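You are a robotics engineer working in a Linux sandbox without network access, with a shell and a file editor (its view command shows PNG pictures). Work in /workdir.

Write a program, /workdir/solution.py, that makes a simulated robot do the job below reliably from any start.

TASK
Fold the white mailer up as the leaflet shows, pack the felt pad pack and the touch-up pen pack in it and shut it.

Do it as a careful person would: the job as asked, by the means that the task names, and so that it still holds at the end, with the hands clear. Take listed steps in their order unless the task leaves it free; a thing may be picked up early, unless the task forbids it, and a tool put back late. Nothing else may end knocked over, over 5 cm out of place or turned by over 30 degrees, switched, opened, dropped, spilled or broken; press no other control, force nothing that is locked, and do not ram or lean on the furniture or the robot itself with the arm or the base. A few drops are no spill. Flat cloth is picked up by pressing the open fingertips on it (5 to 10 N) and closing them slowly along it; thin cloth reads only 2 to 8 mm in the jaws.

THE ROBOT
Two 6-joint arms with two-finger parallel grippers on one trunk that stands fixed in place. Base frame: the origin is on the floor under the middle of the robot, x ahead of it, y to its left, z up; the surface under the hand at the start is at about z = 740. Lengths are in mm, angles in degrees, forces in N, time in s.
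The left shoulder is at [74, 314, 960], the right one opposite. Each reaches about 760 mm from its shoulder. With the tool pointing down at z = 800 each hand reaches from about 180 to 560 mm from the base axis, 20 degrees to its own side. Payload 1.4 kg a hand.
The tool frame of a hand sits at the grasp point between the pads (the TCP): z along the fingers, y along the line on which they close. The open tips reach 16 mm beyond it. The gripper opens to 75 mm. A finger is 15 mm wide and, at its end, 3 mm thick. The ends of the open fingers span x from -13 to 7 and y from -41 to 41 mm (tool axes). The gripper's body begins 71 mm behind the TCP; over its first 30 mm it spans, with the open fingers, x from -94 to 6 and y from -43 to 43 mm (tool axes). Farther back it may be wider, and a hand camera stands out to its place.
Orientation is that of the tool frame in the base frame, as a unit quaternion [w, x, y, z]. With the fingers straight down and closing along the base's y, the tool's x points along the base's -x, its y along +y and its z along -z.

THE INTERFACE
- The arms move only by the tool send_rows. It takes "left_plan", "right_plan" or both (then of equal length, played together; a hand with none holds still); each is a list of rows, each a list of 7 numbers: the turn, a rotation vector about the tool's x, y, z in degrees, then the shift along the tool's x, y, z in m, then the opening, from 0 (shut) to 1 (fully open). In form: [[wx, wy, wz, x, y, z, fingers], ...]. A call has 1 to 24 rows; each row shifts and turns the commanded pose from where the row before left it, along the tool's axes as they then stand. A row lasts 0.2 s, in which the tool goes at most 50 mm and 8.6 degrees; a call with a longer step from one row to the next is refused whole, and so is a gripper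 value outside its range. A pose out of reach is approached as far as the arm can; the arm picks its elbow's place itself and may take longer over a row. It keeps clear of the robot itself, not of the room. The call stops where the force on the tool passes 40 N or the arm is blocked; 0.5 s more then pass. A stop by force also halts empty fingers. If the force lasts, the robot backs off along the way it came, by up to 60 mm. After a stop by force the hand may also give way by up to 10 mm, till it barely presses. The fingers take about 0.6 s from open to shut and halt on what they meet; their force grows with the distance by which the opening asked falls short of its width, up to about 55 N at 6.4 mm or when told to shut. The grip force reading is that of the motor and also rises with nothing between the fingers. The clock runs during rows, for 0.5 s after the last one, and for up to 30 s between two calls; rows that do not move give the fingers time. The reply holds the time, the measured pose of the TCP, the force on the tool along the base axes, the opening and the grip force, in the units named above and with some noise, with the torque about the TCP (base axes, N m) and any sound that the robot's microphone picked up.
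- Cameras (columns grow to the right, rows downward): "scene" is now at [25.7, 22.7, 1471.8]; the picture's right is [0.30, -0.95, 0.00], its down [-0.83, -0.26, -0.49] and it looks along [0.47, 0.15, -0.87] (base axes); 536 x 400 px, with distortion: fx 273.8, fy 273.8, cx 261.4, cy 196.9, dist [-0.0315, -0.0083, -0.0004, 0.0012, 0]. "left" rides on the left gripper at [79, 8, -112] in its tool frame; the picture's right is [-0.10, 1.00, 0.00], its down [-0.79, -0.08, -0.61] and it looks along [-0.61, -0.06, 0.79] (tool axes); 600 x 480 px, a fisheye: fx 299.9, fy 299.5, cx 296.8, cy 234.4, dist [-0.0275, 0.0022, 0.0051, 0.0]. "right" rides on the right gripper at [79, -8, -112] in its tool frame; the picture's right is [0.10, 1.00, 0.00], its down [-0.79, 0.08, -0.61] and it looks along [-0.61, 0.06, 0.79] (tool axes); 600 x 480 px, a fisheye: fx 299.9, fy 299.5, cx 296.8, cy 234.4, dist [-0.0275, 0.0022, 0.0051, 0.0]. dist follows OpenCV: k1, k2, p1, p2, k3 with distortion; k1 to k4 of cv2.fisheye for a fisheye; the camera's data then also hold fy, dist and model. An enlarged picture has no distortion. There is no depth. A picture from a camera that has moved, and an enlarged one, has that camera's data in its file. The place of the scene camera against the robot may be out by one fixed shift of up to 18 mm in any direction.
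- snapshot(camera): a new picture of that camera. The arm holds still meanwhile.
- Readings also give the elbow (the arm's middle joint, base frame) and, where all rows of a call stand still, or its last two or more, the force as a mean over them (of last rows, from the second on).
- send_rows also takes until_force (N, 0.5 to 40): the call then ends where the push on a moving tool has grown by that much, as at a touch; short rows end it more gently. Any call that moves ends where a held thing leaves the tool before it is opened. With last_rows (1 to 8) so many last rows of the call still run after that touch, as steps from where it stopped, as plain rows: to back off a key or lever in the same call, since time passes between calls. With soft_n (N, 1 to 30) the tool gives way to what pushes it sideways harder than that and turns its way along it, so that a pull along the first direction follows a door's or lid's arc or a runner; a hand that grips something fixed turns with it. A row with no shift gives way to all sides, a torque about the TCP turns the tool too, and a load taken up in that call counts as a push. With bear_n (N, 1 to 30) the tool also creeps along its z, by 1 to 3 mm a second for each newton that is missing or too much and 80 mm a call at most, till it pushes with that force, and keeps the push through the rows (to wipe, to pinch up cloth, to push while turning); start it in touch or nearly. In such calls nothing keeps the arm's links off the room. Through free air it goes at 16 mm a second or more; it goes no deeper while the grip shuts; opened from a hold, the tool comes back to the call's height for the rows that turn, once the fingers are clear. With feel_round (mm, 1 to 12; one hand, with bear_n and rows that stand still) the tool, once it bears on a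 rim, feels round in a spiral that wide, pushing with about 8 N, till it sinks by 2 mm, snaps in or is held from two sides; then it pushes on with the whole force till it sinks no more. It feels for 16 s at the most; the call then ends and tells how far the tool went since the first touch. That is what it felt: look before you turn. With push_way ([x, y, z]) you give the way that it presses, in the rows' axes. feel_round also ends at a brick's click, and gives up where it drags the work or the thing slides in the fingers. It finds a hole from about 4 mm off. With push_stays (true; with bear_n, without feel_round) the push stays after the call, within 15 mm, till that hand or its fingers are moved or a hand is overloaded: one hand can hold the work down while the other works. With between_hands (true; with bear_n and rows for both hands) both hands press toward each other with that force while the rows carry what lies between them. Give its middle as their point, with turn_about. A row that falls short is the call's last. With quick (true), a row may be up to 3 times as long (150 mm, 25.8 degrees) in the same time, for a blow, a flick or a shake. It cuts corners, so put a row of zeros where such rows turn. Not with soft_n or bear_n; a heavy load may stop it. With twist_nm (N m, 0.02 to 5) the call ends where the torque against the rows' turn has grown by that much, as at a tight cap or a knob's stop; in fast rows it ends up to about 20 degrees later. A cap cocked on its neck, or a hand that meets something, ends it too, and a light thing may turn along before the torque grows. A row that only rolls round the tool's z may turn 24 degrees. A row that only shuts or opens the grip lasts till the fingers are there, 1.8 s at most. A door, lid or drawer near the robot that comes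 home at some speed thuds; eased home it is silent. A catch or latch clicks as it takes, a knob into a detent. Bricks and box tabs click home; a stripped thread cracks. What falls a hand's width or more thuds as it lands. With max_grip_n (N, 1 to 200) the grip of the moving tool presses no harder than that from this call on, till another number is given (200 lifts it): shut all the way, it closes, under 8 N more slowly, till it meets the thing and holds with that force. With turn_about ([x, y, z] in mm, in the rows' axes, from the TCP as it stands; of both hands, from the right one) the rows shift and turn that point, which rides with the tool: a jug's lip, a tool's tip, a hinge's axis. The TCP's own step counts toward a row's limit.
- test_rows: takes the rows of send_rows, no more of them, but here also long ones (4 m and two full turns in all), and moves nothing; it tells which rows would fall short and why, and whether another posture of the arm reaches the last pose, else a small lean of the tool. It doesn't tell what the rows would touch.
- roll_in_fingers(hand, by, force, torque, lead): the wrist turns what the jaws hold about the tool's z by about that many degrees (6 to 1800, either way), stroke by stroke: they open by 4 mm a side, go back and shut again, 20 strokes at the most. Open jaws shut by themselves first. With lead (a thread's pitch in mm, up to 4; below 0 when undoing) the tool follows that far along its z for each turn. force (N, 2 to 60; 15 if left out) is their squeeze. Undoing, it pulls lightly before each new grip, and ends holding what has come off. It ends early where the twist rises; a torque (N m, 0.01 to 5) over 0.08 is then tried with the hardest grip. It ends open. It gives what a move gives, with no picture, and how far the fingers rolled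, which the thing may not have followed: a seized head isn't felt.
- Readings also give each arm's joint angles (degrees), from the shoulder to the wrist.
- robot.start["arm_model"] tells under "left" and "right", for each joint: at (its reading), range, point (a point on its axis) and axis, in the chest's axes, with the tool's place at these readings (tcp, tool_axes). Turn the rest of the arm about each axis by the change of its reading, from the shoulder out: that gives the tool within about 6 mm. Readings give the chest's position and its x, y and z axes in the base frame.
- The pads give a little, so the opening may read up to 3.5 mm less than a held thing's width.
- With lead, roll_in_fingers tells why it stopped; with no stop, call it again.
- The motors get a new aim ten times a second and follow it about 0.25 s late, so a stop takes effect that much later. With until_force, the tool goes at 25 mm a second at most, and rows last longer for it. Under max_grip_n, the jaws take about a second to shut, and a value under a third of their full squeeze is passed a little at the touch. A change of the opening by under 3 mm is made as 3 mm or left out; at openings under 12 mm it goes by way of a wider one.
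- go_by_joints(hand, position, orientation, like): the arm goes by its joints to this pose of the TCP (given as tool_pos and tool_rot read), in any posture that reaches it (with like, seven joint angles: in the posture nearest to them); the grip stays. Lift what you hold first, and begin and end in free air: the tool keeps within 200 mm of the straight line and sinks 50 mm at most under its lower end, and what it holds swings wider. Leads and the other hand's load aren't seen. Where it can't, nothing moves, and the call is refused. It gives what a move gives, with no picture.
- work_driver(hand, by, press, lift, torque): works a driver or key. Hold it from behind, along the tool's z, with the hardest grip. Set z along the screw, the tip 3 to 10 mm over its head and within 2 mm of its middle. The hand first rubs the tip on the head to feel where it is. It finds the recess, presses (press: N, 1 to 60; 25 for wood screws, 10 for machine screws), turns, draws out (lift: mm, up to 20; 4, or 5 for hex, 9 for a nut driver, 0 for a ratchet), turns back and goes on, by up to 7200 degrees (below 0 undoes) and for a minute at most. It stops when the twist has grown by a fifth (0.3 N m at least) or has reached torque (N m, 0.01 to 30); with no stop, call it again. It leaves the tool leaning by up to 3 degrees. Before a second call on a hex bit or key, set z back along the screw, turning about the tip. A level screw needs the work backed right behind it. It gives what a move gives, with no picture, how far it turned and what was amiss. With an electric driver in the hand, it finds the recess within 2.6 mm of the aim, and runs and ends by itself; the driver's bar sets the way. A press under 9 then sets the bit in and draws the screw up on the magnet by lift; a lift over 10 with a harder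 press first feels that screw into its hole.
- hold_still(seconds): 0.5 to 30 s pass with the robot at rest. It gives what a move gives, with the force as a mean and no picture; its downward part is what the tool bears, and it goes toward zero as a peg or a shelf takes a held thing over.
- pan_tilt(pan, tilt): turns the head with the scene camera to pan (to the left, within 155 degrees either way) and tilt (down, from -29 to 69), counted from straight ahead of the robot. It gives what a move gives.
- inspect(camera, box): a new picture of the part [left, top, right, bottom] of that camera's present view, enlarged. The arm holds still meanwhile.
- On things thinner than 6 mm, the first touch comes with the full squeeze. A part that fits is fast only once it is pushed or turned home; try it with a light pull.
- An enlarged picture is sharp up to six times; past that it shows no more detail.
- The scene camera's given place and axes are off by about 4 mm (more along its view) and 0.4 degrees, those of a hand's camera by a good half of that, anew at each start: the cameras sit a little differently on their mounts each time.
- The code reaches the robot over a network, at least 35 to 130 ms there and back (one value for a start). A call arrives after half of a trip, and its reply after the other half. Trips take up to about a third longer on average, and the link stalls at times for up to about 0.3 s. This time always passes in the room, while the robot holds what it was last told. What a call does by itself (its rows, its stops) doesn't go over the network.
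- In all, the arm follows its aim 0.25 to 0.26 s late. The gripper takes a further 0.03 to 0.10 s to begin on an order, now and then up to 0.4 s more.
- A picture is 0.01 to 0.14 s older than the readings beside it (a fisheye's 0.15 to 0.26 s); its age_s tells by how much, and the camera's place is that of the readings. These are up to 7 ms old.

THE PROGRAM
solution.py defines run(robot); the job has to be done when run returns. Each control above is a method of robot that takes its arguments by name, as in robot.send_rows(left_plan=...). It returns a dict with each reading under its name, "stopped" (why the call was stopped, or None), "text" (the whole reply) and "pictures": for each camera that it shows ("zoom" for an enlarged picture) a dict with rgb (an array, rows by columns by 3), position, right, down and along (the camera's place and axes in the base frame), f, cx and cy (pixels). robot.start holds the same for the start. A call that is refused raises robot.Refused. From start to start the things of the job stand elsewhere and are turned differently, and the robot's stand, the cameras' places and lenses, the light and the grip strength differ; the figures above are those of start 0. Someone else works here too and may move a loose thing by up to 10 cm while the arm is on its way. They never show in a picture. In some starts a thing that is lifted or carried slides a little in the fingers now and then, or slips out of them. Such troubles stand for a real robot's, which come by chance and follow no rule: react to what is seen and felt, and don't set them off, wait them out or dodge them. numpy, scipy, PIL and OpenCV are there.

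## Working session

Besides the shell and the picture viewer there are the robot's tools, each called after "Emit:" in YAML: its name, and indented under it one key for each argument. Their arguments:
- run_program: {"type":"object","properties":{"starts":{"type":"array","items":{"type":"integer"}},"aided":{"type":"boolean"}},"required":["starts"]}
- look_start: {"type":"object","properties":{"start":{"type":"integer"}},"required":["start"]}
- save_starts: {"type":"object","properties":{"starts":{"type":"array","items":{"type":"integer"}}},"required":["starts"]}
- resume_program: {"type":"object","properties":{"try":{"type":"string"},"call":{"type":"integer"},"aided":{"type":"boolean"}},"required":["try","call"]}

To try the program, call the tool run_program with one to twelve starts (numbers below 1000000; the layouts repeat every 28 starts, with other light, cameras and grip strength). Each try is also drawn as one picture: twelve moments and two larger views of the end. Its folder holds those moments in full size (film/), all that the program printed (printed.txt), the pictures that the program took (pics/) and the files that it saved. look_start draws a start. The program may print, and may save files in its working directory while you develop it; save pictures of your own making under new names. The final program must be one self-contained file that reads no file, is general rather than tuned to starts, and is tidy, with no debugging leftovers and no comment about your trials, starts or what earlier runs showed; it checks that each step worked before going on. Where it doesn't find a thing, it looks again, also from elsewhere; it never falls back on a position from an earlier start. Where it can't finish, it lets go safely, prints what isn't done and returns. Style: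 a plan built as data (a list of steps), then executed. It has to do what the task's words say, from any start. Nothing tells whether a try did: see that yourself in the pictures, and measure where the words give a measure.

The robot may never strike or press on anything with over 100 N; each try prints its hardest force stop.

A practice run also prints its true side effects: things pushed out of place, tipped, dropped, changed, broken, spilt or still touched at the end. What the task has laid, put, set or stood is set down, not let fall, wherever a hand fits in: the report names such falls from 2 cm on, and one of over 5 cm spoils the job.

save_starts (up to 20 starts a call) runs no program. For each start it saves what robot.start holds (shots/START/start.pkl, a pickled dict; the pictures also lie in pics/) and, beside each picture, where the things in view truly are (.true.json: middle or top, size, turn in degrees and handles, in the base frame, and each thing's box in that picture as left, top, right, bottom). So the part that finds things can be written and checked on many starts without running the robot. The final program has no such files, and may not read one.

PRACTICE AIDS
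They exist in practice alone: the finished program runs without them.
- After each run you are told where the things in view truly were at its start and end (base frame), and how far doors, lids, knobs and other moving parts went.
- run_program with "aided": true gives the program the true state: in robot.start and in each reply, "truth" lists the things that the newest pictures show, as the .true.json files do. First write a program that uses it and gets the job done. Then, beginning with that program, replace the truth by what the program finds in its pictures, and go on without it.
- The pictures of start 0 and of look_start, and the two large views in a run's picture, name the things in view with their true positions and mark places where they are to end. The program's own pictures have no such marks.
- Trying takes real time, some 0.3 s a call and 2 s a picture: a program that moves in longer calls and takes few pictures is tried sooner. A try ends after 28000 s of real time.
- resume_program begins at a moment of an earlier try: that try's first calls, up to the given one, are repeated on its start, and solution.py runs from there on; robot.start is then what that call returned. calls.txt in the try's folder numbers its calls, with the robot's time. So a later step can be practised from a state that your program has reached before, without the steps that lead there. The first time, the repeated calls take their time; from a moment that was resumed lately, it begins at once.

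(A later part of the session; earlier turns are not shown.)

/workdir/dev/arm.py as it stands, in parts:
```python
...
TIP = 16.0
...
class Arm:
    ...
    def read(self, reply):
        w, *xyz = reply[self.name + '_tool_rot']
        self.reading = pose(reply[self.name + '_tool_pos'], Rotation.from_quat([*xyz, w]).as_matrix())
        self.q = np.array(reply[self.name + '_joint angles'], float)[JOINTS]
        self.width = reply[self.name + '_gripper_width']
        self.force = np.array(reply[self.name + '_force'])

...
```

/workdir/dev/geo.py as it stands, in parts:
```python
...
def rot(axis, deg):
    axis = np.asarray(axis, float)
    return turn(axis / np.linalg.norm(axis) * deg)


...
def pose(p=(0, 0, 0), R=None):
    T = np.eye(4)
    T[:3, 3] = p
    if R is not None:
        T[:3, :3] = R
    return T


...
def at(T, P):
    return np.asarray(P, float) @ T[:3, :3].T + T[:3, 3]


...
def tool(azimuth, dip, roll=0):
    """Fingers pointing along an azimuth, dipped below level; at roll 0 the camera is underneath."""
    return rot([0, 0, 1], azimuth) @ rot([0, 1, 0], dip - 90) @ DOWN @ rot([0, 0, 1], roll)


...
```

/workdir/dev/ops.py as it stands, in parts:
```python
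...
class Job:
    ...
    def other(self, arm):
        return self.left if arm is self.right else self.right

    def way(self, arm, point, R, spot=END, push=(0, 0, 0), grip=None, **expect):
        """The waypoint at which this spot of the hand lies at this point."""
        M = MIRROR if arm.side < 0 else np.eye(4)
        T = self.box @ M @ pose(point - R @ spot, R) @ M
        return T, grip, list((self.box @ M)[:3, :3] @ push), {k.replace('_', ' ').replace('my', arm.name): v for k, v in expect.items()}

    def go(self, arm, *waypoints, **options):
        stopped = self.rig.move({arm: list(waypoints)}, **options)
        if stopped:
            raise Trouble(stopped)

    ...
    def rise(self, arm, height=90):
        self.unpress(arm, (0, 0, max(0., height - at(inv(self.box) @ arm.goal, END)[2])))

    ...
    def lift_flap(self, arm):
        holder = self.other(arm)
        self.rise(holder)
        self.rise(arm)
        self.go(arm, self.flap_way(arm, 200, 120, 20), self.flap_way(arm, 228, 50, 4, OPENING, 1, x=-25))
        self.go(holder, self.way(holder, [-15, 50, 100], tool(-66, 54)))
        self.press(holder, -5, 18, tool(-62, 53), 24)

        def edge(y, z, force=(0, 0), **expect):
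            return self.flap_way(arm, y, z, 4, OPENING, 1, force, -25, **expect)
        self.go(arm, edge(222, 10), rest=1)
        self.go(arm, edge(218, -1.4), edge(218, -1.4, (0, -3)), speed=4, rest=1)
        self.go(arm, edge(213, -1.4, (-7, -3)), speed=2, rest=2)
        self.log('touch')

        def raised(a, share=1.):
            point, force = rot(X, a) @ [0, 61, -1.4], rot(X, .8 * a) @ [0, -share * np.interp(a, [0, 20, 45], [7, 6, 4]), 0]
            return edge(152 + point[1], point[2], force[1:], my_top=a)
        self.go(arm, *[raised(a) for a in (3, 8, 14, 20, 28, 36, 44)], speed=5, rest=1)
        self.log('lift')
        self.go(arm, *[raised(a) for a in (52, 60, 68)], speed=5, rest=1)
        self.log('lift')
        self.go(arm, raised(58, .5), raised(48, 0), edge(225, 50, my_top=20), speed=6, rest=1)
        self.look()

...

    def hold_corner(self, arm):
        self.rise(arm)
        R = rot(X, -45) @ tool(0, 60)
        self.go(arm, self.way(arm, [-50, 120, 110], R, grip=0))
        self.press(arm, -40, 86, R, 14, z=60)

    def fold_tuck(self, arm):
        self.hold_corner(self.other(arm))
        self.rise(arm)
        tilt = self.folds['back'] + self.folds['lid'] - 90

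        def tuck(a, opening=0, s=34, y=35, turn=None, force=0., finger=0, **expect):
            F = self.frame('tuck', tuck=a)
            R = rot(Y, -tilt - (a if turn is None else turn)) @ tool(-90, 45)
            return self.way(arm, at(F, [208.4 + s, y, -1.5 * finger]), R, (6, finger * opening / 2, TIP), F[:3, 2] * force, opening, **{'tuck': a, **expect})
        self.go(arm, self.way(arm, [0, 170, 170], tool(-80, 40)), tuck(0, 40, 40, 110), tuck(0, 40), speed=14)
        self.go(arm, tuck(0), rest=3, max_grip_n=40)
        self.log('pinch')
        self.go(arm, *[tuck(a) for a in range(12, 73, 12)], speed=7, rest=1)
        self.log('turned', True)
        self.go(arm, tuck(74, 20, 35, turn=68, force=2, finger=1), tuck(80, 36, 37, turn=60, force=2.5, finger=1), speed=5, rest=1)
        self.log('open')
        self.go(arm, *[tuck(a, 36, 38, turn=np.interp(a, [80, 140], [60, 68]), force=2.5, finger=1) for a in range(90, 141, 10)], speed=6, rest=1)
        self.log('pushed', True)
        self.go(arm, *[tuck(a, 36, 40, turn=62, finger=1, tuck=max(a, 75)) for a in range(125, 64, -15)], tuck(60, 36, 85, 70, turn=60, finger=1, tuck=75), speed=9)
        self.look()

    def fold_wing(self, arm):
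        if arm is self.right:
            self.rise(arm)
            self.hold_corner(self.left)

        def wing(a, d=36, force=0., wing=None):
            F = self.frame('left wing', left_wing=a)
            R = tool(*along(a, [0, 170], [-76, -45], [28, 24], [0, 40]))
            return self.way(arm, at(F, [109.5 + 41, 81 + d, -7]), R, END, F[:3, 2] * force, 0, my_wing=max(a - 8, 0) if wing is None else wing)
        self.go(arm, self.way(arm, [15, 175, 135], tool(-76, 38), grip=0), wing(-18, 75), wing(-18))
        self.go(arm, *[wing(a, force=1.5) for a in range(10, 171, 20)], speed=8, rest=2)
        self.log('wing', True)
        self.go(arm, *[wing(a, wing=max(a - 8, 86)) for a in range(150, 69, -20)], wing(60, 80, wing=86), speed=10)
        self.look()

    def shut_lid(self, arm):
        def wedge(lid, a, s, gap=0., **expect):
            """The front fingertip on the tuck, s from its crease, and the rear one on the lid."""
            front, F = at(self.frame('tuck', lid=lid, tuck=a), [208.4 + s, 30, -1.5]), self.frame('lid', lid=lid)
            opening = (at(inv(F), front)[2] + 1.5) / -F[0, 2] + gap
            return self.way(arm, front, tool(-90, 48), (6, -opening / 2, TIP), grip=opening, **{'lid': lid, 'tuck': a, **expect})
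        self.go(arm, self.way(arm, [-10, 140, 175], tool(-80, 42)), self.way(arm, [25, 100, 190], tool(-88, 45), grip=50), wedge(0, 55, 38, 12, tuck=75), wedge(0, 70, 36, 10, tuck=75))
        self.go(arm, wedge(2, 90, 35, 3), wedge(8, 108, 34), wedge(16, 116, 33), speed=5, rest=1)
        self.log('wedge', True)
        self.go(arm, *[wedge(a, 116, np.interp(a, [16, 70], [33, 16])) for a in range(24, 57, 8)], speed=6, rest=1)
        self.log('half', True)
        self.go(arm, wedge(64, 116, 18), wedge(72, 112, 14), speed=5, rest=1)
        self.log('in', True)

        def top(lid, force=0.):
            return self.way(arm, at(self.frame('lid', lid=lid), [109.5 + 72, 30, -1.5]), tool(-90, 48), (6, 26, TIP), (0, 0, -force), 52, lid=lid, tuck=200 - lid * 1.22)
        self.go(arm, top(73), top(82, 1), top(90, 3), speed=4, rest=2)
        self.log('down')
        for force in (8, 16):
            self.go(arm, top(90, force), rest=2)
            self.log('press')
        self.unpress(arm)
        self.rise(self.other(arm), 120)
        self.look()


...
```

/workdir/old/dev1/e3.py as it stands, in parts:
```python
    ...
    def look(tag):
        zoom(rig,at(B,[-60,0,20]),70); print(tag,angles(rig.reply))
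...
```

View /tmp/m.png

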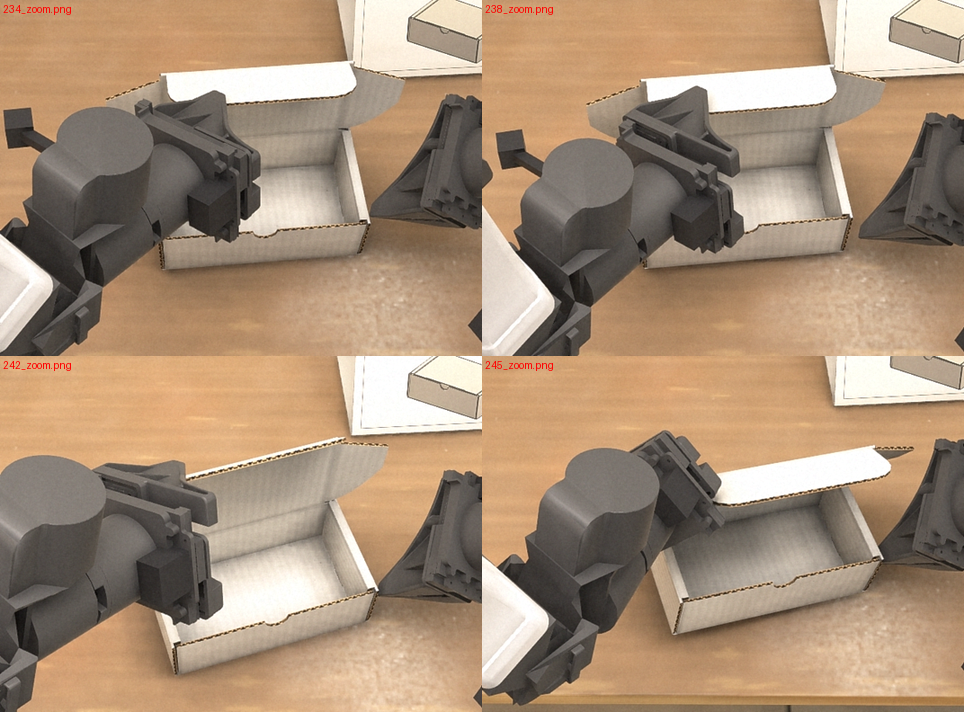

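```bash
cd /workdir/dev; python3 - <<'E'
s=open('ops.py').read()
a=s.index("    def hold_corner"); b=s.index("    def fold_tuck")
s=s[:a]+'''    def hold_wall(self, arm):
        def wall(y, z, opening, force=0.):
            return self.way(arm, [-51.5, y, z], tool(-90, 46), (6, 0, TIP), (0, 0, -force), opening)
        self.rise(arm)
        self.go(arm, wall(90, 95, 24), wall(55, 36, 24), speed=14)
        self.go(arm, wall(55, 36, 0), wall(55, 36, 0, 5), rest=3, max_grip_n=30)
        self.log('hold')

    def let_go(self, arm):
        self.go(arm, [0, 0, 0], 24., arm.goal @ pose([0, 0, -70]), speed=14)

'''+s[b:]
s=s.replace("self.hold_corner(self.other(arm))","self.hold_wall(self.other(arm))").replace("""            self.rise(arm)
            self.hold_corner(self.left)""","""            self.let_go(arm)
            self.hold_wall(self.left)""")
a=s.index("        self.go(arm, tuck(74, 20, 35"); b=s.index("    def fold_wing")
s=s[:a]+'''        self.go(arm, tuck(58), tuck(44), tuck(38, 30), tuck(38, 30, 50, 110), speed=9)
        self.look()

'''+s[b:]
s=s.replace("def tuck(a, opening=0, s=34, y=35, turn=None, force=0., finger=0, **expect):","def tuck(a, opening=0, s=24, y=35):").replace("R = rot(Y, -tilt - (a if turn is None else turn)) @ tool(-90, 45)","R = rot(Y, -tilt - a) @ tool(-90, 45)").replace("return self.way(arm, at(F, [208.4 + s, y, -1.5 * finger]), R, (6, finger * opening / 2, TIP), F[:3, 2] * force, opening, **{'tuck': a, **expect})","return self.way(arm, at(F, [208.4 + s, y, 0]), R, (6, 0, TIP), grip=opening, tuck=a)").replace("range(12, 73, 12)], speed=7, rest=1)","range(13, 79, 13)], speed=7, rest=3)")
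a=s.index("        self.go(arm, self.way(arm, [-10, 140, 175]"); b=s.index("        self.go(arm, *[wedge(a, 116")
s=s[:a]+'''        rest = self.folds['tuck']
        self.go(arm, self.way(arm, [-10, 140, 175], tool(-80, 42)), self.way(arm, [45, 115, 200], tool(-90, 45), grip=36), wedge(0, rest - 16, 42, 22, tuck=rest), rest=1)
        self.go(arm, *[wedge(lid, a, 38, gap, 2.5) for lid, a, gap in ((2, rest + 5, 14), (5, 65, 10), (7, 85, 6))], speed=5, rest=1)
        self.log('tuck', True)
        self.go(arm, wedge(8, 102, 35, 2, 3), wedge(10, 116, 33, 0, 3), speed=5, rest=1)
        self.log('wedge', True)
        self.let_go(self.other(arm))
'''+s[b:]
s=s.replace("def wedge(lid, a, s, gap=0., **expect):","def wedge(lid, a, s, gap=0., force=3., **expect):").replace("return self.way(arm, front, tool(-90, 48), (6, -opening / 2, TIP), grip=opening,","R = tool(-90, np.interp(a, [20, 80], [48, 60]))\n            return self.way(arm, front, R, (6, -opening / 2, TIP), (0, 0, -force * (a > 45)), opening,").replace("tool(-90, 48), (6, 26, TIP)","tool(-90, 60), (6, 26, TIP)")
s=s.replace("np.interp(a, [16, 70], [33, 16])) for a in range(24, 57, 8)]","np.interp(a, [16, 70], [33, 16])) for a in range(16, 57, 8)]")
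open('ops.py','w').write(s)
E
python3 dry.py 10 13 457 -28 7 l:4| cut -c1-170;  python3 dry.py 10 13 435 70 0 l:4| cut -c1-170
```

```text
10 fold_tuck ['left'] row 1211
   line 253 rows 1235-1239: Rtip+/front:-6@1235 
   line 254 rows 1240-1252: Lbody/Rcarriage-:-2@1246 Lcarriage-/front:4@1240 
   line 261 rows 1253-1279: Rtip+/front:-6@1253 
   line 262 rows 1280-1284: Lfinger+/tuck:-2@1281 
   line 264 rows 1285-1305: Rtip+/front:-6@1285 Lfinger+/tuck:-2@1289 
   line 266 rows 1306-1323: Rtip+/front:-6@1306 Lfinger+/tuck:-2@1306 
11 fold_wing ['left'] row 1323
   line 278 rows 1324-1337: Rtip+/front:-6@1324 Lfinger-/left wing:0@1337 
   line 279 rows 1338-1358: Ltip-/left wing:-6@1338 Rtip+/front:-6@1338 
   line 281 rows 1359-1373: Rtip+/front:-6@1359 
12 fold_wing ['right'] row 1373
   line 271 rows 1374-1380: Rtip+/front:-6@1374 
   line 272 rows 1393-1397: Ltip-/front:-6@1393 
   line 278 rows 1398-1410: Ltip-/front:-6@1398 Rfinger+/right wing:0@1410 
   line 279 rows 1411-1431: Rtip+/right wing:-6@1411 Ltip-/front:-6@1411 
   line 281 rows 1432-1446: Ltip-/front:-6@1432 
13 shut_lid ['right'] row 1446
TROUBLE the right arm does not reach [528. -74. 954.] (joints [ 17.  62.  15.  87.  49. -76.]) [292, 36]
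rows 1446
10 fold_tuck ['left'] row 1213
   line 253 rows 1237-1241: Rtip+/front:-6@1237 
   line 254 rows 1242-1254: Lbody/Rcarriage-:-2@1248 Lcarriage-/front:4@1242 
   line 261 rows 1255-1281: Rtip+/front:-6@1255 lJ4 margin 6
   line 262 rows 1282-1286: Lfinger+/tuck:-2@1283 
   line 264 rows 1287-1307: Rtip+/front:-6@1287 Lfinger-/tuck:-2@1296 
   line 266 rows 1308-1325: Rtip+/front:-6@1308 Lfinger+/tuck:-2@1308 
11 fold_wing ['left'] row 1325
   line 278 rows 1326-1339: Rtip+/front:-6@1326 Lfinger-/left wing:0@1339 
   line 279 rows 1340-1360: Ltip-/left wing:-6@1340 Rtip+/front:-6@1340 
   line 281 rows 1361-1375: Rtip+/front:-6@1361 
12 fold_wing ['right'] row 1375
   line 271 rows 1376-1382: Rtip+/front:-6@1376 
   line 272 rows 1395-1399: Ltip-/front:-6@1395 
   line 278 rows 1400-1412: Ltip-/front:-6@1400 Rfinger+/right wing:0@1412 
   line 279 rows 1413-1433: Rtip+/right wing:-6@1413 Ltip-/front:-6@1413 
   line 281 rows 1434-1448: Ltip-/front:-6@1434 
13 shut_lid ['right'] row 1448
   line 293 rows 1463-1475: Ltip-/front:-6@1463 
   line 295 rows 1476-1481: Ltip-/front:-6@1476 
   line 297 rows 1482-1488: Ltip-/front:-6@1482 
rows 1539
```

```bash
cd /workdir; ls; wc -l dev/*.py
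```

```text
__pycache__
dev
old
pics
runs
shots
solution.py
start0
   57 dev/aided.py
  188 dev/arm.py
   99 dev/body.py
   42 dev/dbg.py
   52 dev/dry.py
   60 dev/flat.py
  197 dev/geo.py
    8 dev/mk.py
   12 dev/mont.py
  324 dev/ops.py
   44 dev/scan.py
   15 dev/t.py
   27 dev/util.py
 1125 total
```

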